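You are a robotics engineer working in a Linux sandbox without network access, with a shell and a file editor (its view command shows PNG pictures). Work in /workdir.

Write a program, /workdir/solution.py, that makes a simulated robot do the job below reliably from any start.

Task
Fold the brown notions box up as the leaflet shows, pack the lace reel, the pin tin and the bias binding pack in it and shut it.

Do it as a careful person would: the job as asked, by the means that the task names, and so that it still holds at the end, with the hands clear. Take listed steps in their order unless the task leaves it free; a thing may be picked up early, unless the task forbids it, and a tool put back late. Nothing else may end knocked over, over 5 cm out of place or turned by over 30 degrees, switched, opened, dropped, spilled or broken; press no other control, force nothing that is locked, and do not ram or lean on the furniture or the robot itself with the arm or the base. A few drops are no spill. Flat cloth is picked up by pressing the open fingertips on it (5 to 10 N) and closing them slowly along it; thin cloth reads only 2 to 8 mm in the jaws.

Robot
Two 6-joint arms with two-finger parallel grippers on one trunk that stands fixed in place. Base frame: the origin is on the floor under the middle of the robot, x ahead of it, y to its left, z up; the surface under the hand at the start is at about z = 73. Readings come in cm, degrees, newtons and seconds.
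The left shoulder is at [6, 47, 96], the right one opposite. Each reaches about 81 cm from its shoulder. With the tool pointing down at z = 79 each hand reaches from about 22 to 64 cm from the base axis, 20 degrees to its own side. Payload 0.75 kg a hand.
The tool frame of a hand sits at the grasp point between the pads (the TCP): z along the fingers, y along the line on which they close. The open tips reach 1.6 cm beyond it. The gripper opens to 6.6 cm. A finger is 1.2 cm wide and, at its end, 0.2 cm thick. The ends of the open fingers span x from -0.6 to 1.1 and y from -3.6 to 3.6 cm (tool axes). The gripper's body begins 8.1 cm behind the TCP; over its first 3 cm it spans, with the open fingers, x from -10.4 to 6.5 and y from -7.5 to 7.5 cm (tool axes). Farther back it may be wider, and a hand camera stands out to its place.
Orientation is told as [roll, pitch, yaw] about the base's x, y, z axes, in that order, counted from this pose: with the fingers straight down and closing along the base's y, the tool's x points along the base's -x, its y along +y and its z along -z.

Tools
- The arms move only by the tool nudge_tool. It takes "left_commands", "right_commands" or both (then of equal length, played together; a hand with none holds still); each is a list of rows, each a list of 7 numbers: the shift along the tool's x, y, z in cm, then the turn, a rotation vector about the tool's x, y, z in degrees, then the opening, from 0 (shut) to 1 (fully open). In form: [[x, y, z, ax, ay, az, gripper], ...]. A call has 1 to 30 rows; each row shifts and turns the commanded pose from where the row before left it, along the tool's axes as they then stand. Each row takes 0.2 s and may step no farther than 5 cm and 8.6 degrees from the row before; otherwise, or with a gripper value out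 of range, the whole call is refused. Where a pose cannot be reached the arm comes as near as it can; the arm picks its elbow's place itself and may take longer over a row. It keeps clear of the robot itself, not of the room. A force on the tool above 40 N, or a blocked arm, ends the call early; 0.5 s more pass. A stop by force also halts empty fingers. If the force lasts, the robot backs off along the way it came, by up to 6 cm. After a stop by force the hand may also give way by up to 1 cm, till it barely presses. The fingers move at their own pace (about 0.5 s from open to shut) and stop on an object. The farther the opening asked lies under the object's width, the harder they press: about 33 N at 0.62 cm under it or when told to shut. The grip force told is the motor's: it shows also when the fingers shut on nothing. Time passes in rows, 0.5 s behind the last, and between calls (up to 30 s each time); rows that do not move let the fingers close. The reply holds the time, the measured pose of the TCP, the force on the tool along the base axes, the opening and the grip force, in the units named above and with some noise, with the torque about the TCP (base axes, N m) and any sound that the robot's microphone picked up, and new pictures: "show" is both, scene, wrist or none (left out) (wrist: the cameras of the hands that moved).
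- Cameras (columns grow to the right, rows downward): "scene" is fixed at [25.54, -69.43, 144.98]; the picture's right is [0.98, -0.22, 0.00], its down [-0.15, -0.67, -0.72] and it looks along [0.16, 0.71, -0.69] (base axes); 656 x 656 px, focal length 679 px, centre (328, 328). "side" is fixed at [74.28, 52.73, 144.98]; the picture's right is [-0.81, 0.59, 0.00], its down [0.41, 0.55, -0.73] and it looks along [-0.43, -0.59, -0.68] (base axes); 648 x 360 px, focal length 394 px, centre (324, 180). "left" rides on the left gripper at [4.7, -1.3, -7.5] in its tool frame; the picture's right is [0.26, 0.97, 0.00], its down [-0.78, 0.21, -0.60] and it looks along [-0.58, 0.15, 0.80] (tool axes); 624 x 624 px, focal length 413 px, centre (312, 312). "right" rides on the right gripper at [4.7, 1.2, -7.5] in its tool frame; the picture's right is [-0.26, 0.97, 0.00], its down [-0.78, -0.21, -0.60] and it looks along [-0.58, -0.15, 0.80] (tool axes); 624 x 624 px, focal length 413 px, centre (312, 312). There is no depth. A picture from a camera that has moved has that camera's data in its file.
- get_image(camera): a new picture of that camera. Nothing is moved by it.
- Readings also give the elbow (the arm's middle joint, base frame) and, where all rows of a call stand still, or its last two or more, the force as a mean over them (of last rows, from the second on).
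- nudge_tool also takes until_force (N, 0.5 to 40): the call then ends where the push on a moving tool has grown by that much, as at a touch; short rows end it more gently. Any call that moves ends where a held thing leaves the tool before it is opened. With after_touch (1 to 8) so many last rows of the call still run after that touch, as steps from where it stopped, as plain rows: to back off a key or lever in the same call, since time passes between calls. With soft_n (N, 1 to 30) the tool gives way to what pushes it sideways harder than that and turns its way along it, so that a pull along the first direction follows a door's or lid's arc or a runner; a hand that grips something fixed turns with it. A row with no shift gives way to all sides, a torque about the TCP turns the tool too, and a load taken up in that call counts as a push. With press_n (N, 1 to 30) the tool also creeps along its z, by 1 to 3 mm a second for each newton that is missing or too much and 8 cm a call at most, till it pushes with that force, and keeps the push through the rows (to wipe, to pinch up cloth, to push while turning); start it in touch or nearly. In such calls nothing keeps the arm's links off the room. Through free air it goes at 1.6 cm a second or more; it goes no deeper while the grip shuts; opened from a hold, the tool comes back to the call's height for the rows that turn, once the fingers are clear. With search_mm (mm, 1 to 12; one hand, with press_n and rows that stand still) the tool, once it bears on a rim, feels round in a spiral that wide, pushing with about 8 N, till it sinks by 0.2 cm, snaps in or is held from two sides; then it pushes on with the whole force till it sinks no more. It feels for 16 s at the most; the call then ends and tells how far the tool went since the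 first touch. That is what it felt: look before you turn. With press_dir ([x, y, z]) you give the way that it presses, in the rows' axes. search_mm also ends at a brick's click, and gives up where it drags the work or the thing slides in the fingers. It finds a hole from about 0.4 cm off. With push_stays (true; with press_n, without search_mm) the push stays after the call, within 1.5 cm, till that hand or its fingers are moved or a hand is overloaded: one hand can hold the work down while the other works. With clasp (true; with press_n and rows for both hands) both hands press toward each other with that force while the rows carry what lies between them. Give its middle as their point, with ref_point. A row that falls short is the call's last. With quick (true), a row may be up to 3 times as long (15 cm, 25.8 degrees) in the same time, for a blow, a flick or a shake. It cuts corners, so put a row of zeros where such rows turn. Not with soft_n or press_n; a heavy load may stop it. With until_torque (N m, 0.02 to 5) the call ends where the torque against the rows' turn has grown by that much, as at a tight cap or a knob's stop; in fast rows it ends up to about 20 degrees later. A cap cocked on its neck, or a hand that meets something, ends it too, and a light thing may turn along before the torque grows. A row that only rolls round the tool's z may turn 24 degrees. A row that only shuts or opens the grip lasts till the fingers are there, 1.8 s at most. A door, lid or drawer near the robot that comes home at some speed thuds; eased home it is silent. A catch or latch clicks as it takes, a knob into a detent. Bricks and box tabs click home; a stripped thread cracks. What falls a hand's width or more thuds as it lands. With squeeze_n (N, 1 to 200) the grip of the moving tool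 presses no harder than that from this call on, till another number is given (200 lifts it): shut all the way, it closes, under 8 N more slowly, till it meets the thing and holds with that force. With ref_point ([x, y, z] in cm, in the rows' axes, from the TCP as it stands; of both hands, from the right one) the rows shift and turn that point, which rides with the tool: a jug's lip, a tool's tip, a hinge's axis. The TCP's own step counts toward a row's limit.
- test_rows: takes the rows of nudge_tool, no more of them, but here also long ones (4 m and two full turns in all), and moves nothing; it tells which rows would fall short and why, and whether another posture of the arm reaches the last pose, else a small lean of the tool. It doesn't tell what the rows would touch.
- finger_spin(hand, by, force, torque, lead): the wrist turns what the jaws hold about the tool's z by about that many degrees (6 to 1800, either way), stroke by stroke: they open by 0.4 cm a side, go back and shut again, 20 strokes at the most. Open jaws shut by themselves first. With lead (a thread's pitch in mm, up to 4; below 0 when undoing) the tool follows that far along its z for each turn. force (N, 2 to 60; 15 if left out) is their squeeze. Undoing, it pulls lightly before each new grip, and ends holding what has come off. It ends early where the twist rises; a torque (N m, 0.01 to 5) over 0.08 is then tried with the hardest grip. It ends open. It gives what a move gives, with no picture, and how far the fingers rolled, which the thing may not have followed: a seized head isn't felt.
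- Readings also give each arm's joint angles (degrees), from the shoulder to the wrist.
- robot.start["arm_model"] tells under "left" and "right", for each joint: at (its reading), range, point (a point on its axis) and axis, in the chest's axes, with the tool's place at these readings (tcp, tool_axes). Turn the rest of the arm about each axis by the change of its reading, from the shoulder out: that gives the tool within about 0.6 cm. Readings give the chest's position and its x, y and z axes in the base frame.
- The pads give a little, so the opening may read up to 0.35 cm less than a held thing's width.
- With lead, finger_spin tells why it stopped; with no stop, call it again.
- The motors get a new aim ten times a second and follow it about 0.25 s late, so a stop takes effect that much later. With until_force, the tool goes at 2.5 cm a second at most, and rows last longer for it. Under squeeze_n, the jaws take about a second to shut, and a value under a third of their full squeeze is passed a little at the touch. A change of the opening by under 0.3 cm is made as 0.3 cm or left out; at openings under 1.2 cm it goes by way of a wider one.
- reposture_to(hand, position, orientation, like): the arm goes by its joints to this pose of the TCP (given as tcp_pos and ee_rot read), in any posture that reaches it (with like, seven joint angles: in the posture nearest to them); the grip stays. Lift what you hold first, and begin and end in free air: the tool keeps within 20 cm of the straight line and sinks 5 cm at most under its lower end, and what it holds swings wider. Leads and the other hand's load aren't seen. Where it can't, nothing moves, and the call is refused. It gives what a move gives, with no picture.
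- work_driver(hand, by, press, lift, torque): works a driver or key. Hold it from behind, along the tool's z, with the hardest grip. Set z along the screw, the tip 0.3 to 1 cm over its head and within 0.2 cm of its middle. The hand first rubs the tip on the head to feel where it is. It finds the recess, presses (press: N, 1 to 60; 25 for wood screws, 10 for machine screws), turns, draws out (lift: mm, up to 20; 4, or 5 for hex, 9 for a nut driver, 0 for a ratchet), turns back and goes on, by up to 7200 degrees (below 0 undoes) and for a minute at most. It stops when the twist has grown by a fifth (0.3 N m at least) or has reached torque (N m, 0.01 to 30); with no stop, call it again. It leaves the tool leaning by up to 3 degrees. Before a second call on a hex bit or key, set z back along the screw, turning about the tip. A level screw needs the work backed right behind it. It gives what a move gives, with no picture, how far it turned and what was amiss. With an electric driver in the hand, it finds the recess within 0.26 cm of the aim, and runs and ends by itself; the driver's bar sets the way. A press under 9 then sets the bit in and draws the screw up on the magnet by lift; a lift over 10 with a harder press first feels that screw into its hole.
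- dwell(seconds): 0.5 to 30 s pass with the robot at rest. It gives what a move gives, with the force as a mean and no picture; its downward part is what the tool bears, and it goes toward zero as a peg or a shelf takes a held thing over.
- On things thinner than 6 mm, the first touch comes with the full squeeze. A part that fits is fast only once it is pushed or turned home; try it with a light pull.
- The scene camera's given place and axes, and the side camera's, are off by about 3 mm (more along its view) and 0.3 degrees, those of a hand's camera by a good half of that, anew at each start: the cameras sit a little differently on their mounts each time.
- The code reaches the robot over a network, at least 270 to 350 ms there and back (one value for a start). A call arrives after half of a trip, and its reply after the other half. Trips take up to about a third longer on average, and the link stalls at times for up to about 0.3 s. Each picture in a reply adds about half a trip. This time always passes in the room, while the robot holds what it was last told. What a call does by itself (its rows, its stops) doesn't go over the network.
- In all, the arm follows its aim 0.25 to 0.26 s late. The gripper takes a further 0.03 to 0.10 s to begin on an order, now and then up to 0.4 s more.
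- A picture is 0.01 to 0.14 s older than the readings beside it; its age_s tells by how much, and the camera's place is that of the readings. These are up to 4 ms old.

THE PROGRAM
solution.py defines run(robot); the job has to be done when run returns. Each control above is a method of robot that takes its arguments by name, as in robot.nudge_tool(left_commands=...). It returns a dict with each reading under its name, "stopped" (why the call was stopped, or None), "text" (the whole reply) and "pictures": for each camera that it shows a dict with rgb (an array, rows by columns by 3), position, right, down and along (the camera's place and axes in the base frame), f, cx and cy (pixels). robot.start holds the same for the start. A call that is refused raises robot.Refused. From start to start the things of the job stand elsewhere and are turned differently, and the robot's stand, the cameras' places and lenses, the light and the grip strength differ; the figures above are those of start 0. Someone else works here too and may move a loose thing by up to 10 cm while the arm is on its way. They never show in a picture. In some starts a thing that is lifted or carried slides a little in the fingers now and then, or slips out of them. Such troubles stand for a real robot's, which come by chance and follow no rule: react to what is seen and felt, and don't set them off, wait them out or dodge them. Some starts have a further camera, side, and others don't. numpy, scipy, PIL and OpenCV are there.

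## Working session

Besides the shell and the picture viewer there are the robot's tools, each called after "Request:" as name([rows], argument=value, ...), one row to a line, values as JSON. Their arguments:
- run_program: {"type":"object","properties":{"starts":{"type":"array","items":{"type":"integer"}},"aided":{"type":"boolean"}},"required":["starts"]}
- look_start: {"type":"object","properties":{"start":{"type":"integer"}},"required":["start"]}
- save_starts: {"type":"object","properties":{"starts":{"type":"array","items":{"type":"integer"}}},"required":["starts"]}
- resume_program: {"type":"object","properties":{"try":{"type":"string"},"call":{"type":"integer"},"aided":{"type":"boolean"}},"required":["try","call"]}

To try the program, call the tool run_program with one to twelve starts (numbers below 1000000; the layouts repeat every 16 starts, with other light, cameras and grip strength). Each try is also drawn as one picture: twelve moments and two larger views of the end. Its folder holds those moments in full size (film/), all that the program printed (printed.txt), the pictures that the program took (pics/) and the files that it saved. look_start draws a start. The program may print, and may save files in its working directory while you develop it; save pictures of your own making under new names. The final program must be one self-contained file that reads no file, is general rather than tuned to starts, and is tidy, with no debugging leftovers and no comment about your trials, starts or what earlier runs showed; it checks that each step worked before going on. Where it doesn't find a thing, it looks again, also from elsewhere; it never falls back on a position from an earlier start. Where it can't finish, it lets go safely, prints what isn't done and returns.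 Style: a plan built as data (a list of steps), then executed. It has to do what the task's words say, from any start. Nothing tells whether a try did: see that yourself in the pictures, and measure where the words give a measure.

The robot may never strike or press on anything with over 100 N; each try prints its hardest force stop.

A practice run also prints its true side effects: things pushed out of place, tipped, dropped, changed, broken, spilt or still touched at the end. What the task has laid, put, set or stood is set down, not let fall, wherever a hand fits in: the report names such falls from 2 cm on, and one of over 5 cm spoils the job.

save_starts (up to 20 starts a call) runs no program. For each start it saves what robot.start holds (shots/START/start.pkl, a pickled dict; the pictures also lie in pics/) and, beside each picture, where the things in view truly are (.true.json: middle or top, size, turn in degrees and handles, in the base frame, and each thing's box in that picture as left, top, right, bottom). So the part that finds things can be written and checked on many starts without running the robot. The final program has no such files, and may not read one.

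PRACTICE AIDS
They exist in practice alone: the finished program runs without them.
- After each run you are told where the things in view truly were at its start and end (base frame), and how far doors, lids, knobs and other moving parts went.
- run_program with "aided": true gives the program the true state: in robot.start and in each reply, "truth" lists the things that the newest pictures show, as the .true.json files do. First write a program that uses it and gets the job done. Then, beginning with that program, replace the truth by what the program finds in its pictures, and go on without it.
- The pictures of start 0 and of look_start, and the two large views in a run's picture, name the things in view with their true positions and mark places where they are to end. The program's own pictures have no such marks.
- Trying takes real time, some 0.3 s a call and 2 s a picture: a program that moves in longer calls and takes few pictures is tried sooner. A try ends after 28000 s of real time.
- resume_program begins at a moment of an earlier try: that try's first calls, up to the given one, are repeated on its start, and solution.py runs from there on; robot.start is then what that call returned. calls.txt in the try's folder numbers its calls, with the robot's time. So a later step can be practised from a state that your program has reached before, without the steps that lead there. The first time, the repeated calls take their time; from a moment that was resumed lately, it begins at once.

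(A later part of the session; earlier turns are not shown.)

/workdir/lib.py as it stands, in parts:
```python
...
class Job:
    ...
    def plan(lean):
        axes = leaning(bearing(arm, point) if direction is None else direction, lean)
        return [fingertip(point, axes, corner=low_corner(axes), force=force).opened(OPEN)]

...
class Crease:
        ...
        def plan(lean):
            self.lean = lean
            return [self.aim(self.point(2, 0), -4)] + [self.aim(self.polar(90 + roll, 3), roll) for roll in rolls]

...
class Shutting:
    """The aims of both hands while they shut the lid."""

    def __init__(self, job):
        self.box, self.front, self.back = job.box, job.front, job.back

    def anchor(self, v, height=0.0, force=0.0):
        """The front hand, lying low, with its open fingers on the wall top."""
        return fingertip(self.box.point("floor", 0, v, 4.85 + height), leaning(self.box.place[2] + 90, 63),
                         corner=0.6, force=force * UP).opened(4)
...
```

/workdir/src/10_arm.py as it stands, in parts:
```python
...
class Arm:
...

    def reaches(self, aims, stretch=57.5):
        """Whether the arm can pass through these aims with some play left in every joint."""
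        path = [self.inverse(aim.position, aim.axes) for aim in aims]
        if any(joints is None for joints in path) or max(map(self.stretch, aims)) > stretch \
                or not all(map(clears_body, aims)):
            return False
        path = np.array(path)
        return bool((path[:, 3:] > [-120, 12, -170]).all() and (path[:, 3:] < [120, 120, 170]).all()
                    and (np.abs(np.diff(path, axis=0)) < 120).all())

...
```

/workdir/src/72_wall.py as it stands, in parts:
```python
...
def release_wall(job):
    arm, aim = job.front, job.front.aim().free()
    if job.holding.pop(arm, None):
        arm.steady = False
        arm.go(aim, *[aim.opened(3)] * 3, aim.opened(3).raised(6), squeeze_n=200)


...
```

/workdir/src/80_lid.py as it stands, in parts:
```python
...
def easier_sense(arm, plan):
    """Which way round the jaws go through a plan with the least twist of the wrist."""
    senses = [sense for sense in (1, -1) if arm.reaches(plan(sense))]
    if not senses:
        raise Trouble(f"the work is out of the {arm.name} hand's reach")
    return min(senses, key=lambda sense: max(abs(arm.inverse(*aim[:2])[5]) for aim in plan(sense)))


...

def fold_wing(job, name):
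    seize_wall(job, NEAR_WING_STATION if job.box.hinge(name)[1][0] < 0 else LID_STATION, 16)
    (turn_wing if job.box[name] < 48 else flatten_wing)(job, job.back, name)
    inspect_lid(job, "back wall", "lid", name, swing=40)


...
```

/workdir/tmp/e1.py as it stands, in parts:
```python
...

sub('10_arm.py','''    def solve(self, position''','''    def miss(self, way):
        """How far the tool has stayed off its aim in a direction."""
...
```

```bash
cd /workdir; python3 - <<'P'
from dev.ed import sub, cut
sub('10_arm.py','''    def reaches(self, aims, stretch=57.5):''','''    def reaches(self, aims, stretch=57.5, twist=120):''')
sub('10_arm.py','''(path[:, 3:] > [-120, 12, -170]).all() and (path[:, 3:] < [120, 120, 170]).all()''','''(path[:, 3:] > [-twist, 12, -170]).all() and (path[:, 3:] < [twist, 120, 170]).all()''')
sub('80_lid.py','''if arm.reaches(plan(sense))]''','''if arm.reaches(plan(sense), twist=145)]''')
sub('80_lid.py','''def fold_wing(job, name):
''','''def fold_wing(job, name):
    if job.troubled:
        release_wall(job)
''')
P
tail -22 runs/121_start43/log.txt | cut -c1-200; grep -h "shut the lid" runs/121_start43/trace.txt | sed 's/shut the lid //; s/pn= //' | cut -c1-150
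```

```text
267:crease the wall top #274 t=557 [ 37.9 -14.6  -3.7] [ 0.2 -0.4 -0.7] FW=42/35! WT=6/36! IW=47/23!
274:crease the wall top #283 t=578 [ 37.9 -14.6  -3.5] [ 0.2 -0.4 -0.5] FW=41/30! WT=6/41! IW=47/29!
283:roll the inner wall over #295 t=616 [ 37.8 -14.4  -3.2] [ 0.1 -0.3 -0.2] LS=89/87 RS=89/87 LF=89/80! RF=89/80! FW=90/30! WT=70/41! IW=110/29!
   #304 heard: click, click
295:lock the tabs #307 t=642 [37.9 -6.6  0.2] [-0.1 -0.2  0.2] WT=87/73! IW=92/107!
307:press the tabs home #318 t=664 [38.3 -6.8  0.5] [ 0.3 -0.4 -0.5] WT=90/81! IW=89/98!
318:set the far back ear squar #329 t=683 [38.5 -6.9  0.5] [ 0.3 -0.4 -0.5] RB=89/88
329:set the near back ear squa #334 t=693 [38.4 -6.8  0.1] [ 0.3 -0.2  0.1] LB=90/89
334:fold the back wall up #349 t=733 [38.2 -6.7 -0.7] [ 0.3 -0.4 -0.7] BW=34/34
349:crease the far wing #356 t=753 [38.1 -6.7  0.1] [ 0.3 -0.5  0.1] RW=54
356:crease the far wing #370 t=785 [38.  -6.6  0.3] [ 0.3 -0.5 -0.7] RW=90
370:crease the near wing #378 t=811 [ 38.9  -9.4 -14.8] [ 0.3 -0.3 -0.8] LW=58
378:crease the near wing #392 t=846 [ 38.5  -9.2 -13.2] [ 0.3 -0.3 -0.2] LW=89
392:crease the flap #400 t=868 [37.9 -6.6  0.5] [ 0.2 -0.3 -0.5] BW=27/28 LID=3 FL=48/48
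400:stand the box ready for pa #408 t=884 [38.2  0.2  0.9] [ 0.5 -0.3 -0.1] WT=91/86! IW=90/93!
408:pack the lace reel #423 t=915 [38.   0.1  0.8] [ 0.3 -0.4 -0.2] LB=87/89 WT=91/86!
423:pack the pin tin #438 t=944 [38.2  0.2  0.8] [ 0.5 -0.3 -0.2] WT=91/86! IW=89/93! RW=93/93
438:pack the bias binding pack #453 t=977 [38.   0.1  0.8] [ 0.3 -0.4 -0.2] WT=91/86! IW=89/93!
453:shut the lid #482 t=1050 [38.1  0.   0.5] [ 0.4 -0.3 -0.5] RS=92/89 BW=49/29! LID=55/51! FL=56/19!
482:shut the lid #515 t=1136 [38.1 -0.1  0.7] [ 0.4 -0.3 -0.3] FL=57/17!
515:shut the lid #548 t=1220 [39.3 -1.  -0.5] [ 0.4 -0.4 -0.5] RS=93/90! IW=90/86! BW=88/52! LID=94/94 LW=85/89 FL=87/85
The box is folded, packed and shut.
454 l rows=3 tip=[36.24  3.02 94.49] off=[-0.11  0.15 -0.51] rot=[ 0.4  0.3 -0.4] F=[-0. -0. -6.] w=6.61 g=0.0  
455 l rows=13 tip=[31.21 24.21 93.3 ] off=[-0.05 -0.01 -0.04] rot=[ 0.1  0.  -0.2] F=[ 0. -1.  4.] w=6.61 g=0.1  
457 l rows=2 tip=[31.07 24.28 94.85] off=[-0.19  0.05 -0.15] rot=[ 0.3  0.3 -0.2] F=[ 0.  0. -6.] w=6.61 g=0.1  
458 l rows=7 tip=[29.99 33.01 97.36] off=[-0.    0.01 -0.04] rot=[ 0.   0.2 -0.1] F=[ 5. -4. -0.] w=6.61 g=0.0  
459 r rows=13 tip=[36.12 -2.81 91.59] off=[-0.1  -0.16  0.03] rot=[-0.3 -0.2  0.1] F=[1. 1. 4.] w=6.61 g=0.0  
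461 r rows=25 tip=[38.25 -5.63 81.55] off=[ 0.02 -0.07  0.02] rot=[-0.2 -0.5  0.3] F=[-4. -2.  3.] w=3.91 g=0.1  
462 r rows=8 tip=[38.34 -5.38 78.9 ] off=[0.11 0.18 0.35] rot=[ 0.7 -0.2  0. ] F=[-5. -2. 23.] w=3.91 g=0.0  
463 l rows=13 tip=[37.79 26.45 81.6 ] off=[-0.01  0.04  0.04] rot=[ 0.4  0.1 -0.1] F=[2. 1. 3.] w=0.61 g=0.1  
464 l rows=23 tip=[37.98  5.14 81.48] off=[-0.09 -0.04 -0.05] rot=[ 0.3  0.  -0.2] F=[-5.  7.  5.] w=6.61 g=0.1  
465 l rows=5 tip=[37.91  3.65 80.  ] off=[-0.18  0.01 -0.03] rot=[-0.1  0.7  0.4] F=[-8. 10.  7.] w=6.57 g=0.1  
466 l rows=2 tip=[37.91  3.66 79.96] off=[-0.18  0.02 -0.06] rot=[0.2 0.5 0.3] F=[-3.  6. 18.] w=6.54 g=0.1  
467 r rows=9 tip=[ 38.21 -12.69  79.35] off=[-0.11 -0.12 -0.18] rot=[-0.2  0.1  0.1] F=[ 6.  4. -8.] w=3.91 g=0.1  
468 l rows=1 tip=[37.91  3.54 79.8 ] off=[-0.18  0.01 -0.04] rot=[-0.2  0.6  0.2] F=[-7. 10. 20.] w=6.5 g=0.0  
469 r rows=1 tip=[ 38.21 -13.69  80.87] off=[-0.11 -0.12 -0.16] rot=[-0.2 -0.2  0.3] F=[ 6.  3. -7.] w=3.91 g=0.1  
470 r rows=30 tip=[ 36.52 -13.    79.31] off=[-1.62 -0.53 -0.99] rot=[ 3.9  5.3 10.9] F=[-4. -6.  1.] w=0.0 g=5.4  
471 r rows=3 tip=[ 38.28 -12.46  80.32] off=[-0.04  0.1   0.03] rot=[ 0.1 -0.1  0.2] F=[-1. -2. -3.] w=0.0 g=5.4  
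472 r rows=5 tip=[38.11 -9.84 80.21] off=[-0.17 -0.08 -0.07] rot=[-0.3 -0.   0.1] F=[-6. -8.  1.] w=0.0 g=5.7  
473 l rows=15 tip=[37.92  3.33 79.57] off=[-0.18 -0.17 -0.21] rot=[-0.   0.4 -0. ] F=[-6. 10. 19.] w=6.54 g=0.1  
473 r rows=15 tip=[37.19 -4.12 79.75] off=[-1.03  1.19  0.65] rot=[ 0.5 -0.6  1.5] F=[ 8.  8. -5.] w=0.0 g=5.5  
474 l rows=4 tip=[37.91  3.06 78.96] off=[-0.2  -0.16 -0.11] rot=[-0.2  0.1  0.2] F=[-4. 12. 20.] w=6.57 g=0.1  
474 r rows=4 tip=[37.19 -4.49 79.84] off=[-1.03  1.25  0.73] rot=[ 0.5 -0.6  1.4] F=[ 8.  7. -5.] w=0.0 g=4.7  
475 l rows=4 tip=[37.92  3.03 78.83] off=[-0.19 -0.14 -0.1 ] rot=[-0.2  0.3  0.1] F=[-6. 10. 22.] w=6.54 g=0.0  
475 r rows=4 tip=[ 38.26 -10.9   79.68] off=[-0.03 -0.14 -0.02] rot=[-0.2 -0.   0.1] F=[ 6.  6. -6.] w=0.0 g=4.8  
476 l rows=4 tip=[37.94  2.85 78.3 ] off=[-0.17 -0.19  0.34] rot=[-0.7  0.2  0. ] F=[-11.  14.  24.] w=6.5 g=0.0  
477 l rows=17 tip=[38.08 15.75 86.26] off=[ 0.14 -0.08 -0.12] rot=[-0.2 -0.  -0. ] F=[ 8. -5. -5.] w=6.61 g=0.0  
478 l rows=4 tip=[37.74 15.95 94.77] off=[-0.19  0.12 -0.23] rot=[ 0.1  0.2 -0.2] F=[ 0. -1. -6.] w=6.61 g=0.0  
479 l rows=10 tip=[30.06 32.92 97.44] off=[ 0.06 -0.07  0.04] rot=[-0.3 -0.   0.4] F=[ 7. -4.  1.] w=6.61 g=0.2  
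480 r rows=7 tip=[ 38.27 -11.05  94.97] off=[-0.02 -0.29 -0.03] rot=[-0.2  0.2 -0.3] F=[ 2.  2. -5.] w=0.0 g=5.1  
481 r rows=15 tip=[ 38.38 -14.18  91.38] off=[0.04 0.03 0.61] rot=[-0.2 -0.2  0.3] F=[0. 0. 3.] w=6.57 g=0.0  
483 r rows=3 tip=[ 38.18 -14.36  94.78] off=[-0.16 -0.15 -0.21] rot=[-0.4  0.   0.2] F=[ 2.  0. -6.] w=6.57 g=0.1  
484 r rows=16 tip=[ 29.88 -32.94  97.52] off=[-0.12  0.07  0.12] rot=[-0.1  0.   0.2] F=[6. 4. 1.] w=6.57 g=0.1  
485 r rows=17 tip=[ 38.06 -14.55  90.71] off=[-0.18 -0.2  -0.05] rot=[-0.2 -0.1 -0. ] F=[ 1. -1.  3.] w=6.57 g=0.1  
487 r rows=3 tip=[ 38.05 -14.51  94.8 ] off=[-0.18 -0.15 -0.2 ] rot=[-0.4  0.4  0.2] F=[ 0.  1. -5.] w=6.57 g=0.0  
488 r rows=16 tip=[ 29.93 -33.    97.43] off=[-0.07  0.    0.03] rot=[0.1 0.1 0.3] F=[7. 4. 1.] w=6.57 g=0.1  
489 l rows=8 tip=[32.28 15.17 98.68] off=[-0.27 -0.04 -0.33] rot=[0.4 0.3 0.2] F=[-6.  7. -3.] w=6.61 g=0.1  
491 l rows=8 tip=[30.07 32.97 97.38] off=[ 0.06 -0.03 -0.02] rot=[-0.  -0.3 -0.4] F=[ 8. -5.  0.] w=6.61 g=0.2  
492 r rows=13 tip=[35.83 -2.69 91.7 ] off=[-0.3   0.    0.13] rot=[-0.3 -0.1  0.4] F=[1. 1. 4.] w=6.57 g=0.0  
494 r rows=25 tip=[38.14 -5.95 81.47] off=[-0.17 -0.16 -0.06] rot=[-0.4 -0.3  0.3] F=[-5. -2.  4.] w=4.14 g=0.2  
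495 r rows=8 tip=[38.31 -5.61 78.85] off=[-0.01  0.16  0.3 ] rot=[ 0.8 -0.1  0.1] F=[-4. -0. 22.] w=4.14 g=0.1  
496 l rows=14 tip=[38.11 16.24 85.67] off=[ 0.05 -0.06 -0.11] rot=[ 0.2 -0.1 -0.3] F=[ 2. -1.  3.] w=6.61 g=0.1  
497 l rows=14 tip=[38.12  3.98 80.92] off=[-0.09  0.14  0.29] rot=[-0.2  0.5  0.4] F=[-11.  14.  17.] w=6.54 g=0.1  
498 l rows=5 tip=[38.11  3.24 80.04] off=[-0.1  -0.18  0.01] rot=[-0.4  0.2  0.3] F=[-7.  7.  7.] w=6.57 g=0.1  
499 l rows=2 tip=[38.12  3.22 80.  ] off=[-0.09 -0.2  -0.02] rot=[-0.2  0.1 -0. ] F=[-2.  4. 19.] w=6.54 g=0.1  
500 r rows=9 tip=[ 38.23 -12.81  79.33] off=[-0.17 -0.03 -0.2 ] rot=[-0.1 -0.2  0.1] F=[ 6.  3. -8.] w=4.14 g=0.0  
501 l rows=1 tip=[38.11  3.06 79.6 ] off=[-0.11 -0.26 -0.24] rot=[0.  0.1 0. ] F=[-5.  7. 19.] w=6.46 g=0.1  
502 r rows=1 tip=[ 38.19 -13.82  80.86] off=[-0.22 -0.04 -0.18] rot=[-0.1 -0.2  0. ] F=[ 5.  3. -7.] w=4.14 g=0.2  
503 r rows=30 tip=[ 36.38 -13.36  80.47] off=[-1.84 -0.48 -1.12] rot=[ 4.   5.6 11. ] F=[ 0.  1. -6.] w=0.0 g=9.2  
504 r rows=3 tip=[ 38.18 -13.2   81.5 ] off=[-0.22 -0.21 -0.07] rot=[-0.4  0.2  0.1] F=[ 1.  0. -6.] w=0.0 g=9.2  
505 r rows=5 tip=[ 38.11 -10.5   81.47] off=[-0.26 -0.31 -0.1 ] rot=[-0.4 -0.  -0. ] F=[-6. -8.  1.] w=0.0 g=8.6  
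506 l rows=18 tip=[38.09  2.98 79.58] off=[-0.12 -0.3  -0.21] rot=[-0.5 -0.  -0.2] F=[-4.  7. 17.] w=6.5 g=0.2  
506 r rows=18 tip=[37.21 -4.33 79.88] off=[-1.1   1.19  0.77] rot=[ 0.6 -0.6  1.4] F=[ 7.  7. -5.] w=0.0 g=9.7  
507 l rows=4 tip=[38.1   2.71 78.95] off=[-0.11 -0.29 -0.11] rot=[-0.2  0.2 -0.1] F=[-4.  9. 18.] w=6.57 g=0.0  
507 r rows=4 tip=[37.24 -4.71 79.89] off=[-1.06  1.25  0.79] rot=[ 0.5 -0.3  1.7] F=[ 7.  8. -5.] w=0.0 g=9.3  
508 l rows=4 tip=[38.09  2.7  78.84] off=[-0.13 -0.26 -0.09] rot=[-0.4  0.1 -0.2] F=[-4.  7. 18.] w=6.54 g=0.1  
508 r rows=4 tip=[ 38.1  -11.04  79.58] off=[-0.27 -0.06 -0.12] rot=[-0.4  0.1  0.2] F=[ 8.  6. -6.] w=0.0 g=9.2  
509 l rows=4 tip=[38.14  2.55 78.28] off=[-0.07 -0.28  0.32] rot=[-0.9  0.4 -0.1] F=[-12.  15.  24.] w=6.5 g=0.1  
510 l rows=17 tip=[38.13 15.49 86.24] off=[ 0.05 -0.13 -0.14] rot=[ 0.1 -0.1 -0.3] F=[ 8. -5. -5.] w=6.61 g=0.1  
511 l rows=4 tip=[38.01 15.7  94.77] off=[-0.06  0.07 -0.22] rot=[ 0.1  0.4 -0.3] F=[-1. -1. -7.] w=6.61 g=0.1  
512 l rows=10 tip=[30.17 32.86 97.43] off=[ 0.17 -0.13  0.02] rot=[-0.4  0.   0.1] F=[ 8. -5.  2.] w=6.61 g=0.1  
513 r rows=7 tip=[ 38.24 -11.14  94.94] off=[-0.14 -0.17 -0.06] rot=[-0.2  0.  -0. ] F=[ 1.  2. -5.] w=0.0 g=9.7  
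514 r rows=15 tip=[ 38.22 -14.52  91.54] off=[-0.2  -0.1   0.77] rot=[-0.2 -0.4  0.5] F=[0. 0. 2.] w=6.54 g=0.1  
516 r rows=3 tip=[ 38.22 -14.66  94.88] off=[-0.19 -0.24 -0.12] rot=[-0.3  0.1 -0.1] F=[ 1.  1. -6.] w=6.54 g=0.1  
517 r rows=16 tip=[ 29.84 -33.05  97.55] off=[-0.17 -0.04  0.15] rot=[-0.2 -0.3  0.2] F=[5. 4. 1.] w=6.54 g=0.1  
518 r rows=17 tip=[ 38.3  -14.57  90.86] off=[ 0.05 -0.06  0.09] rot=[-0.4 -0.2  0. ] F=[ 1. -0.  4.] w=6.54 g=0.0  
520 r rows=3 tip=[ 38.13 -14.64  94.84] off=[-0.11 -0.12 -0.15] rot=[-0.5  0.   0.4] F=[ 1.  1. -5.] w=6.54 g=0.0  
521 r rows=16 tip=[ 29.9  -32.97  97.49] off=[-0.09  0.03  0.09] rot=[-0.2  0.1  0.3] F=[6. 4. 1.] w=6.54 g=0.0  
522 l rows=8 tip=[32.4  15.09 98.75] off=[-0.07  0.24 -0.15] rot=[ 0.2  0.1 -0.2] F=[-5.  8. -2.] w=6.61 g=0.1  
524 l rows=8 tip=[30.23 32.9  97.45] off=[ 0.22 -0.11  0.05] rot=[ 0.2 -0.1 -0.1] F=[ 6. -5.  1.] w=6.61 g=0.1  
525 r rows=13 tip=[36.44 -2.7  91.57] off=[-0.22  0.17  0.01] rot=[-0.4 -0.1  0.2] F=[-0.  1.  4.] w=6.54 g=0.0  
527 r rows=25 tip=[38.15 -5.87 81.74] off=[-0.13  0.05  0.21] rot=[-0.1 -0.5  0.2] F=[-0.  0.  4.] w=4.14 g=0.1  
528 r rows=8 tip=[38.2  -5.68 78.85] off=[-0.09  0.23  0.3 ] rot=[ 0.7 -0.2  0. ] F=[ 0. -0. 23.] w=4.14 g=0.1  
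529 l rows=14 tip=[38.33 15.91 85.05] off=[ 0.16 -0.04 -0.02] rot=[ 0.4 -0.2 -0.2] F=[2. 0. 4.] w=6.61 g=0.1  
530 l rows=14 tip=[41.56  3.78 80.52] off=[3.22 1.49 1.75] rot=[-1.5 -1.3  3.8] F=[-5. 20. 26.] w=6.42 g=0.1  
531 l rows=6 tip=[38.06  3.11 79.81] off=[-0.18 -0.17 -0.21] rot=[-0.2  0.2  0.1] F=[-7.  8.  5.] w=6.57 g=0.2  
532 l rows=2 tip=[38.03  3.05 79.78] off=[-0.19 -0.23 -0.24] rot=[ 0.1  0.3 -0.2] F=[-3.  5. 15.] w=6.5 g=0.2  
533 r rows=9 tip=[ 38.02 -13.02  79.42] off=[-0.3  -0.1  -0.11] rot=[-0.1 -0.   0.1] F=[ 5.  3. -8.] w=4.14 g=0.1  
534 l rows=1 tip=[38.04  2.86 79.63] off=[-0.19 -0.3  -0.21] rot=[-0.5  0.4  0.2] F=[-5.  7. 19.] w=6.46 g=0.1  
535 r rows=1 tip=[ 38.   -13.98  81.02] off=[-0.33 -0.05 -0.01] rot=[-0.3 -0.1  0.1] F=[ 6.  2. -8.] w=4.14 g=0.1  
536 r rows=30 tip=[ 36.37 -13.18  78.89] off=[-1.78 -0.57 -0.92] rot=[ 4.   5.4 10.5] F=[-5. -7.  3.] w=0.0 g=11.0  
537 r rows=3 tip=[ 38.21 -12.78  79.66] off=[-0.1  -0.07 -0.14] rot=[-0.1  0.1  0.2] F=[-4. -4. -1.] w=0.0 g=10.0  
538 r rows=5 tip=[ 38.48 -11.08  79.37] off=[ 0.19 -1.14 -0.43] rot=[-1.3  0.6 -0.6] F=[-10. -15.   2.] w=0.0 g=10.4  
539 l rows=13 tip=[38.33  3.05 79.55] off=[ 0.1  -0.09 -0.22] rot=[0.  0.6 0.9] F=[-3. 10. 18.] w=6.5 g=0.1  
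539 r rows=13 tip=[37.62 -5.25 79.1 ] off=[-0.66  0.44  0.  ] rot=[-0.3  0.1  0.8] F=[ 8.  6. -8.] w=0.0 g=10.2  
540 l rows=4 tip=[38.33  2.66 78.98] off=[ 0.1  -0.19 -0.09] rot=[-0.5  0.7  0.9] F=[-5. 12. 19.] w=6.5 g=0.1  
540 r rows=4 tip=[37.67 -6.08 78.81] off=[-0.6   0.05 -0.28] rot=[-0.7  0.4  0.7] F=[  8.   4. -10.] w=0.0 g=10.8  
541 l rows=4 tip=[38.33  2.65 78.83] off=[ 0.09 -0.17 -0.1 ] rot=[-0.2  0.2  0.7] F=[-4.  8. 19.] w=6.57 g=0.0  
541 r rows=4 tip=[ 38.14 -11.1   79.62] off=[-0.17  0.02 -0.08] rot=[-0.1  0.2  0.2] F=[ 7.  6. -6.] w=0.0 g=10.9  
542 l rows=4 tip=[38.33  2.44 77.96] off=[ 0.09 -0.25  0.  ] rot=[-0.3  0.3  0.6] F=[-5.  8. 21.] w=6.57 g=0.0  
543 l rows=17 tip=[38.16 15.34 86.26] off=[-0.02 -0.14 -0.11] rot=[ 0.1 -0.1 -0.2] F=[ 8. -5. -6.] w=6.61 g=0.2  
544 l rows=4 tip=[38.03 15.44 94.76] off=[-0.14 -0.04 -0.24] rot=[-0.1  0.1 -0.2] F=[ 1. -2. -6.] w=6.61 g=0.1  
545 l rows=9 tip=[30.04 32.93 97.44] off=[ 0.04 -0.05  0.04] rot=[-0.5 -0.1  0.2] F=[ 6. -4.  2.] w=6.61 g=0.2  
546 r rows=7 tip=[ 38.22 -11.41  94.82] off=[-0.09 -0.28 -0.18] rot=[-0.5  0.1 -0.2] F=[ 1.  1. -4.] w=0.0 g=10.7  
547 r rows=15 tip=[ 38.13 -14.56  91.49] off=[-0.21  0.    0.73] rot=[-0.2 -0.2  0.1] F=[0. 1. 3.] w=6.57 g=0.2  
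549 l rows=8 tip=[ 29.93  33.06 100.18] off=[-0.06  0.05 -0.22] rot=[ 0.1  0.5 -0. ] F=[ 1.  1. -6.] w=6.61 g=0.0  
550 r rows=8 tip=[ 38.08 -15.81  93.38] off=[-0.26  0.02 -0.11] rot=[-0.3  0.1  0.2] F=[ 1.  2. -6.] w=6.57 g=0.0  
551 r rows=2 tip=[ 38.05 -15.9   94.94] off=[-0.28 -0.07 -0.06] rot=[-0.3  0.1  0.2] F=[ 1.  1. -6.] w=6.57 g=0.1  
552 l rows=2 tip=[30.04 32.89 97.26] off=[ 0.05 -0.12 -0.14] rot=[ 0.1  0.1 -0.1] F=[ 0. -0.  5.] w=6.61 g=0.0  
553 r rows=17 tip=[ 29.88 -32.95  97.48] off=[-0.12  0.05  0.08] rot=[-0.   0.1  0.3] F=[7. 3. 0.] w=6.57 g=0.0  
```

```bash
cd /workdir; for s in 7 9 14 15 22 32; do echo == $s; grep -h "shut the lid" runs/121_start$s/trace.txt | sed 's/shut the lid //; s/pn= //' | awk 'NR>=9 && NR<=25' | grep -vE 'rows=(30|9|1) ' | cut -c1-130; done
```

```text
== 7
498 l rows=23 tip=[37.87  4.91 81.46] off=[-0.07  0.07 -0.07] rot=[ 0.4  0.4 -0.3] F=[-5.  7.  5.] w=6.61 g=0.4  
499 l rows=5 tip=[37.8   3.36 79.83] off=[-0.13  0.07 -0.19] rot=[0.1 0.7 0.5] F=[-8. 10.  6.] w=6.58 g=0.0  
500 l rows=2 tip=[37.81  3.37 79.8 ] off=[-0.12  0.07 -0.22] rot=[0.4 0.8 0.3] F=[-3.  8. 19.] w=6.55 g=0.1  
505 r rows=3 tip=[ 37.69 -12.95  80.2 ] off=[-0.2  -0.03 -0.14] rot=[-0.   0.1  0.1] F=[ 0.  1. -5.] w=0.03 g=0.1  
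506 r rows=5 tip=[ 37.63 -10.14  80.32] off=[-0.28 -0.01 -0.03] rot=[-0.1 -0.2  0. ] F=[-8. -8.  1.] w=0.03 g=0.1  
507 l rows=15 tip=[37.85  3.08 79.6 ] off=[-0.07 -0.07 -0.18] rot=[-0.1  0.7  0.1] F=[-6. 12. 20.] w=6.53 g=0.0  
507 r rows=15 tip=[37.26 -5.11 79.09] off=[-0.65  0.56 -0.01] rot=[-0.1  0.1  0.7] F=[10.  6. -8.] w=0.0 g=0.1  
508 l rows=4 tip=[37.86  2.82 78.91] off=[-0.08 -0.04 -0.15] rot=[-0.2  0.4  0.3] F=[-6. 12. 18.] w=6.55 g=0.1  
508 r rows=4 tip=[37.22 -5.69 78.86] off=[-0.67  0.42 -0.23] rot=[-0.3  0.2  0.8] F=[  9.   5. -11.] w=0.0 g=0.0  
509 l rows=4 tip=[37.86  2.75 78.79] off=[-0.08 -0.08 -0.14] rot=[-0.   0.4  0.3] F=[-6.  8. 20.] w=6.55 g=0.0  
509 r rows=4 tip=[ 37.85 -11.2   79.52] off=[-0.05 -0.1  -0.18] rot=[ 0.1  0.1 -0.2] F=[ 6.  5. -7.] w=0.03 g=0.0  
510 l rows=4 tip=[37.87  2.62 77.86] off=[-0.07 -0.09 -0.1 ] rot=[0.  0.1 0.3] F=[-6.  8. 20.] w=6.61 g=0.1  
511 l rows=17 tip=[38.28 15.45 86.24] off=[ 0.3  -0.04 -0.14] rot=[-0.1  0.1  0.1] F=[ 7. -5. -6.] w=6.58 g=0.1  
== 9
490 l rows=22 tip=[37.5   5.02 81.51] off=[-0.27 -0.01 -0.02] rot=[ 0.3  0.1 -0.3] F=[-6.  6.  6.] w=6.58 g=0.1  
491 l rows=5 tip=[37.41  3.58 79.97] off=[-0.36  0.1  -0.05] rot=[-0.1  0.7  0.7] F=[-10.  14.  11.] w=6.58 g=0.1  
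492 l rows=2 tip=[37.44  3.54 79.93] off=[-0.33  0.06 -0.08] rot=[0.2 0.9 0.6] F=[-3.  8. 21.] w=6.55 g=0.0  
497 r rows=3 tip=[ 37.69 -12.88  80.16] off=[-0.11 -0.15 -0.14] rot=[-0.   0.2  0.2] F=[ 1. -0. -4.] w=0.0 g=23.2  
498 r rows=5 tip=[ 37.63 -10.08  80.31] off=[-0.17 -0.14  0.  ] rot=[-0.2  0.1  0.1] F=[-7. -7.  0.] w=0.0 g=23.3  
499 l rows=15 tip=[37.51  3.23 79.73] off=[-0.26 -0.11 -0.05] rot=[-0.   0.7  0.4] F=[-8. 15. 21.] w=6.5 g=0.2  
499 r rows=15 tip=[37.07 -5.17 79.03] off=[-0.7   0.32 -0.06] rot=[-0.2  0.2  1. ] F=[ 10.   6. -10.] w=0.0 g=23.2  
500 l rows=4 tip=[37.51  2.95 79.06] off=[-0.25 -0.11 -0.  ] rot=[-0.   0.5  0.6] F=[-8. 17. 21.] w=6.55 g=0.1  
500 r rows=4 tip=[37.25 -5.54 79.27] off=[-0.53  0.39  0.18] rot=[-0.2  0.1  0.7] F=[ 8.  4. -8.] w=0.0 g=23.5  
501 l rows=4 tip=[37.52  2.91 78.93] off=[-0.25 -0.11 -0.  ] rot=[-0.   0.4  0.6] F=[-7. 12. 21.] w=6.55 g=0.1  
501 r rows=4 tip=[ 37.79 -11.22  79.61] off=[-0.   -0.3  -0.09] rot=[-0.1  0.3  0.2] F=[ 7.  6. -6.] w=0.0 g=23.5  
502 l rows=4 tip=[37.51  2.8  77.99] off=[-0.26 -0.1   0.03] rot=[-0.1  0.1  0.6] F=[-9. 10. 22.] w=6.58 g=0.2  
503 l rows=17 tip=[37.87 15.6  86.39] off=[ 0.11 -0.08  0.01] rot=[ 0.1 -0.3  0.2] F=[ 8. -5. -4.] w=6.58 g=0.2  
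== 14
482 l rows=23 tip=[37.89  4.93 81.34] off=[-0.06 -0.08 -0.19] rot=[ 0.1  0.2 -0. ] F=[-5.  6.  6.] w=6.6 g=0.0  
483 l rows=5 tip=[37.85  3.48 79.85] off=[-0.11  0.02 -0.17] rot=[0.  0.6 0.6] F=[-6.  9.  4.] w=6.59 g=0.1  
484 l rows=2 tip=[37.88  3.46 79.82] off=[-0.07 -0.01 -0.2 ] rot=[0.2 0.4 0.2] F=[-1.  6. 17.] w=6.57 g=0.1  
489 r rows=3 tip=[ 37.89 -12.81  80.08] off=[-0.22 -0.07 -0.21] rot=[-0.3  0.4  0.2] F=[ 0.  0. -6.] w=0.05 g=0.0  
490 r rows=5 tip=[37.86 -9.92 80.41] off=[-0.24  0.02  0.12] rot=[-0.3 -0.   0.2] F=[ -8. -11.   1.] w=0.05 g=0.0  
491 l rows=15 tip=[37.9   3.2  79.61] off=[-0.06 -0.12 -0.17] rot=[-0.2  0.3  0.5] F=[-4.  9. 19.] w=6.52 g=0.2  
491 r rows=15 tip=[37.54 -4.83 79.06] off=[-0.5   0.67 -0.04] rot=[-0.1 -0.2  1. ] F=[ 11.   9. -10.] w=0.0 g=0.0  
492 l rows=4 tip=[37.91  2.94 78.94] off=[-0.05 -0.1  -0.13] rot=[-0.2  0.5  0.5] F=[-2. 10. 17.] w=6.54 g=0.0  
492 r rows=4 tip=[37.43 -5.46 78.85] off=[-0.62  0.48 -0.25] rot=[-0.4  0.1  0.7] F=[ 10.   7. -12.] w=0.0 g=0.0  
493 l rows=4 tip=[37.93  2.9  78.81] off=[-0.03 -0.11 -0.12] rot=[-0.2  0.4  0.5] F=[-5.  8. 20.] w=6.55 g=0.0  
493 r rows=4 tip=[ 38.18 -10.75  79.71] off=[0.07 0.18 0.01] rot=[-0.1  0.  -0.1] F=[ 8.  6. -7.] w=0.05 g=0.1  
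494 l rows=4 tip=[37.91  2.84 77.89] off=[-0.05 -0.05 -0.07] rot=[-0.   0.3  0.7] F=[-5.  6. 19.] w=6.59 g=0.0  
495 l rows=17 tip=[37.7  15.52 86.2 ] off=[-0.14 -0.14 -0.18] rot=[-0.3 -0.   0.1] F=[ 8. -3. -5.] w=6.59 g=0.0  
== 15
497 l rows=23 tip=[37.57  5.07 81.61] off=[-0.19 -0.12  0.08] rot=[ 0.2 -0.1  0. ] F=[-5.  6.  6.] w=6.6 g=0.4  
498 l rows=5 tip=[37.5   3.52 79.92] off=[-0.27 -0.13 -0.1 ] rot=[-0.2  0.5  0.6] F=[-8.  8.  7.] w=6.6 g=0.0  
499 l rows=2 tip=[37.5   3.52 79.9 ] off=[-0.26 -0.13 -0.12] rot=[0.2 0.3 0.4] F=[-5.  9. 19.] w=6.53 g=0.0  
504 r rows=3 tip=[ 37.92 -12.57  80.21] off=[-0.01 -0.01 -0.11] rot=[ 0.   0.2 -0.1] F=[ 0.  0. -4.] w=0.03 g=0.1  
505 r rows=5 tip=[37.78 -9.78 80.31] off=[-0.12 -0.03 -0.01] rot=[-0.1  0.   0.2] F=[-7. -7.  0.] w=0.03 g=0.1  
506 l rows=15 tip=[37.54  3.26 79.68] off=[-0.23 -0.26 -0.09] rot=[-0.2  0.1  0.3] F=[-6. 11. 20.] w=6.53 g=0.1  
506 r rows=15 tip=[37.3  -4.72 79.01] off=[-0.55  0.59 -0.09] rot=[ 0.  -0.2  0.9] F=[10.  8. -9.] w=0.0 g=0.0  
507 l rows=4 tip=[37.56  3.   79.01] off=[-0.2  -0.22 -0.05] rot=[-0.3  0.3  0.2] F=[-6. 12. 20.] w=6.53 g=0.1  
507 r rows=4 tip=[37.23 -5.38 78.8 ] off=[-0.61  0.37 -0.3 ] rot=[-0.2  0.4  0.9] F=[  9.   5. -12.] w=0.0 g=0.0  
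508 l rows=4 tip=[37.59  2.97 78.87] off=[-0.18 -0.22 -0.06] rot=[-0.3  0.2  0.3] F=[-5.  8. 20.] w=6.53 g=0.0  
508 r rows=4 tip=[ 37.87 -10.72  79.62] off=[-0.04  0.02 -0.08] rot=[-0.1  0.1 -0.2] F=[ 7.  6. -6.] w=0.03 g=0.1  
509 l rows=4 tip=[37.58  2.84 77.94] off=[-0.19 -0.23 -0.02] rot=[-0.1  0.2  0.2] F=[-6.  7. 20.] w=6.6 g=0.3  
510 l rows=17 tip=[37.63 15.96 86.27] off=[-0.02  0.11 -0.11] rot=[ 0.3 -0.2 -0.2] F=[ 7. -3. -6.] w=6.6 g=0.0  
== 22
574 r rows=13 tip=[ 38.41 -25.92  81.87] off=[-0.07 -0.11  0.1 ] rot=[-0.2 -0.2  0.2] F=[2. 0. 4.] w=1.08 g=0.1  
575 r rows=21 tip=[38.08 -4.74 81.47] off=[-0.18 -0.04 -0.07] rot=[-0.  -0.1  0.2] F=[-5. -6.  6.] w=6.6 g=0.0  
576 r rows=5 tip=[38.05 -3.26 79.88] off=[-0.21 -0.09 -0.14] rot=[-0.1  0.1 -0.4] F=[-7. -8.  4.] w=6.6 g=0.0  
577 r rows=2 tip=[38.03 -3.21 79.77] off=[-0.22 -0.03 -0.25] rot=[-0.4  0.2 -0.1] F=[-2. -7. 18.] w=6.58 g=0.1  
582 l rows=3 tip=[38.21 13.21 80.22] off=[ 0.13  0.16 -0.13] rot=[0.1 0.1 0.2] F=[ 2. -2. -5.] w=0.0 g=0.0  
583 l rows=5 tip=[38.09 10.46 80.38] off=[-0.02  0.2   0.03] rot=[0.3 0.1 0.1] F=[-8.  9.  1.] w=0.0 g=0.1  
584 l rows=15 tip=[37.81  5.26 79.12] off=[-0.34 -0.54  0.02] rot=[ 0.1 -0.3 -0.8] F=[ 11.  -8. -10.] w=0.0 g=0.0  
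584 r rows=15 tip=[38.05 -3.   79.56] off=[-0.19  0.03 -0.22] rot=[-0.   0.3 -0.1] F=[ -4. -10.  20.] w=6.53 g=0.0  
585 l rows=4 tip=[37.74  5.95 78.77] off=[-0.4  -0.29 -0.33] rot=[ 0.4 -0.1 -0.8] F=[ 10.  -6. -12.] w=0.0 g=0.0  
585 r rows=4 tip=[38.06 -2.73 78.91] off=[-0.18  0.02 -0.16] rot=[-0.1  0.4 -0.2] F=[ -7. -14.  20.] w=6.53 g=0.1  
586 l rows=4 tip=[38.17 11.34 79.6 ] off=[ 0.06  0.11 -0.1 ] rot=[0.1 0.  0.3] F=[ 8. -6. -6.] w=0.0 g=0.1  
586 r rows=4 tip=[38.06 -2.71 78.75] off=[-0.18  0.01 -0.17] rot=[-0.3  0.4 -0.2] F=[-7. -8. 19.] w=6.53 g=0.0  
587 r rows=4 tip=[38.05 -2.61 77.88] off=[-0.2  -0.02 -0.08] rot=[-0.3  0.1 -0.2] F=[-6. -8. 20.] w=6.58 g=0.0  
== 32
636 l rows=23 tip=[37.87  5.06 81.71] off=[-0.14 -0.13  0.18] rot=[-0.  -0.1 -0.1] F=[-5.  6.  6.] w=6.6 g=0.7  
637 l rows=5 tip=[37.82  3.55 79.96] off=[-0.2  -0.11 -0.06] rot=[0.2 0.1 0. ] F=[-3.  4.  4.] w=6.6 g=0.1  
638 l rows=2 tip=[37.82  3.56 79.89] off=[-0.2  -0.1  -0.13] rot=[0.2 0.2 0. ] F=[-4.  8. 18.] w=6.52 g=0.0  
643 r rows=3 tip=[ 37.93 -12.7   79.94] off=[-0.27 -0.16 -0.33] rot=[-0.3  0.3 -0. ] F=[-0. -1. -4.] w=0.0 g=0.7  
644 r rows=5 tip=[37.99 -9.89 80.12] off=[-0.19 -0.15 -0.15] rot=[-0.3  0.1  0.1] F=[-8. -9.  1.] w=0.0 g=0.5  
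645 l rows=14 tip=[37.81  3.34 79.71] off=[-0.21 -0.17 -0.07] rot=[-0.3  0.2 -0. ] F=[-6. 12. 21.] w=6.44 g=0.2  
645 r rows=14 tip=[37.59 -4.62 79.  ] off=[-0.53  0.69 -0.1 ] rot=[ 0.1 -0.1  0.9] F=[ 11.   9. -10.] w=0.0 g=0.5  
646 l rows=4 tip=[37.83  3.05 79.03] off=[-0.2  -0.18 -0.03] rot=[-0.2  0.3  0. ] F=[-6. 12. 20.] w=6.48 g=0.0  
646 r rows=4 tip=[37.55 -5.31 78.78] off=[-0.58  0.43 -0.32] rot=[-0.2  0.   0.8] F=[ 10.   7. -11.] w=0.0 g=0.5  
647 l rows=4 tip=[37.82  3.02 78.87] off=[-0.21 -0.17 -0.06] rot=[-0.2  0.1  0.1] F=[-6.  9. 20.] w=6.52 g=0.0  
647 r rows=4 tip=[ 38.23 -10.75  79.54] off=[ 0.04 -0.01 -0.15] rot=[-0.1 -0.1  0. ] F=[ 8.  7. -6.] w=0.0 g=0.8  
648 l rows=4 tip=[37.84  2.91 77.95] off=[-0.2  -0.17 -0.01] rot=[-0.1 -0.1  0.1] F=[-6.  6. 20.] w=6.6 g=0.0  
649 l rows=17 tip=[37.89 15.66 86.47] off=[-0.   -0.19  0.09] rot=[-0.1  0.   0.1] F=[ 7. -4. -4.] w=6.6 g=0.1  
```

```bash
cd /workdir; ls; wc -l src/*; cat build.sh dev.sh; ls runs | tail -20
```

```text
build.sh
dev
dev.sh
lib.py
lib0.py
mk.sh
pics
plot.py
runs
sheet.py
shots
solution.py
src
src_108
start0
tmp
    79 src/00_head.py
   360 src/10_arm.py
   132 src/20_box.py
   303 src/30_vision.py
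    64 src/35_calib.py
   102 src/37_goods.py
   200 src/50_job.py
   164 src/60_goods.py
   300 src/70_front.py
   254 src/72_wall.py
   133 src/80_lid.py
   191 src/85_shut.py
    86 src/90_plan.py
    82 src/dev_log.py
  2450 total
#!/bin/bash
# build.sh [extra dev files] -> solution.py ; lib.py is the same without extras
cd /workdir; cat src/[0-9]*.py > lib.py; cat lib.py "$@" > solution.py; python3 -c "import ast;ast.parse(open('solution.py').read())"
#!/bin/bash
# dev.sh [run call] [stop title] [extra file]: build a development solution.py
cd /workdir; python3 - "$@" <<'P'
import sys,glob,pickle,zlib,base64
a=sys.argv[1:]+['']*4; s=''
if a[0] and a[0]!='-':
    r=a[0].split('_'); d=glob.glob(f'runs/{int(r[0]):03d}_start'+(r[1] if len(r)>1 else '*'))[0]; S=pickle.load(open(d+'/states.pkl','rb'))
    s+=f"Dev.start={base64.b64encode(zlib.compress(S[int(a[1])]))!r}\n"; print(d,pickle.loads(S[int(a[1])])['step'])
if a[2] and a[2]!='-': s+=f"Dev.stop={a[2]!r}\n"
if a[3]: s+=open(a[3]).read()
open('tmp/extra.py','w').write(s)
P
./build.sh src/dev_log.py tmp/extra.py
113_start3
113_start4
113_start5
113_start6
113_start8
114_start10
115_start10
116_start10
117_start10
118_start10
119_start10
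120_start10
121_start14
121_start15
121_start22
121_start26
121_start32
121_start43
121_start7
121_start9
```

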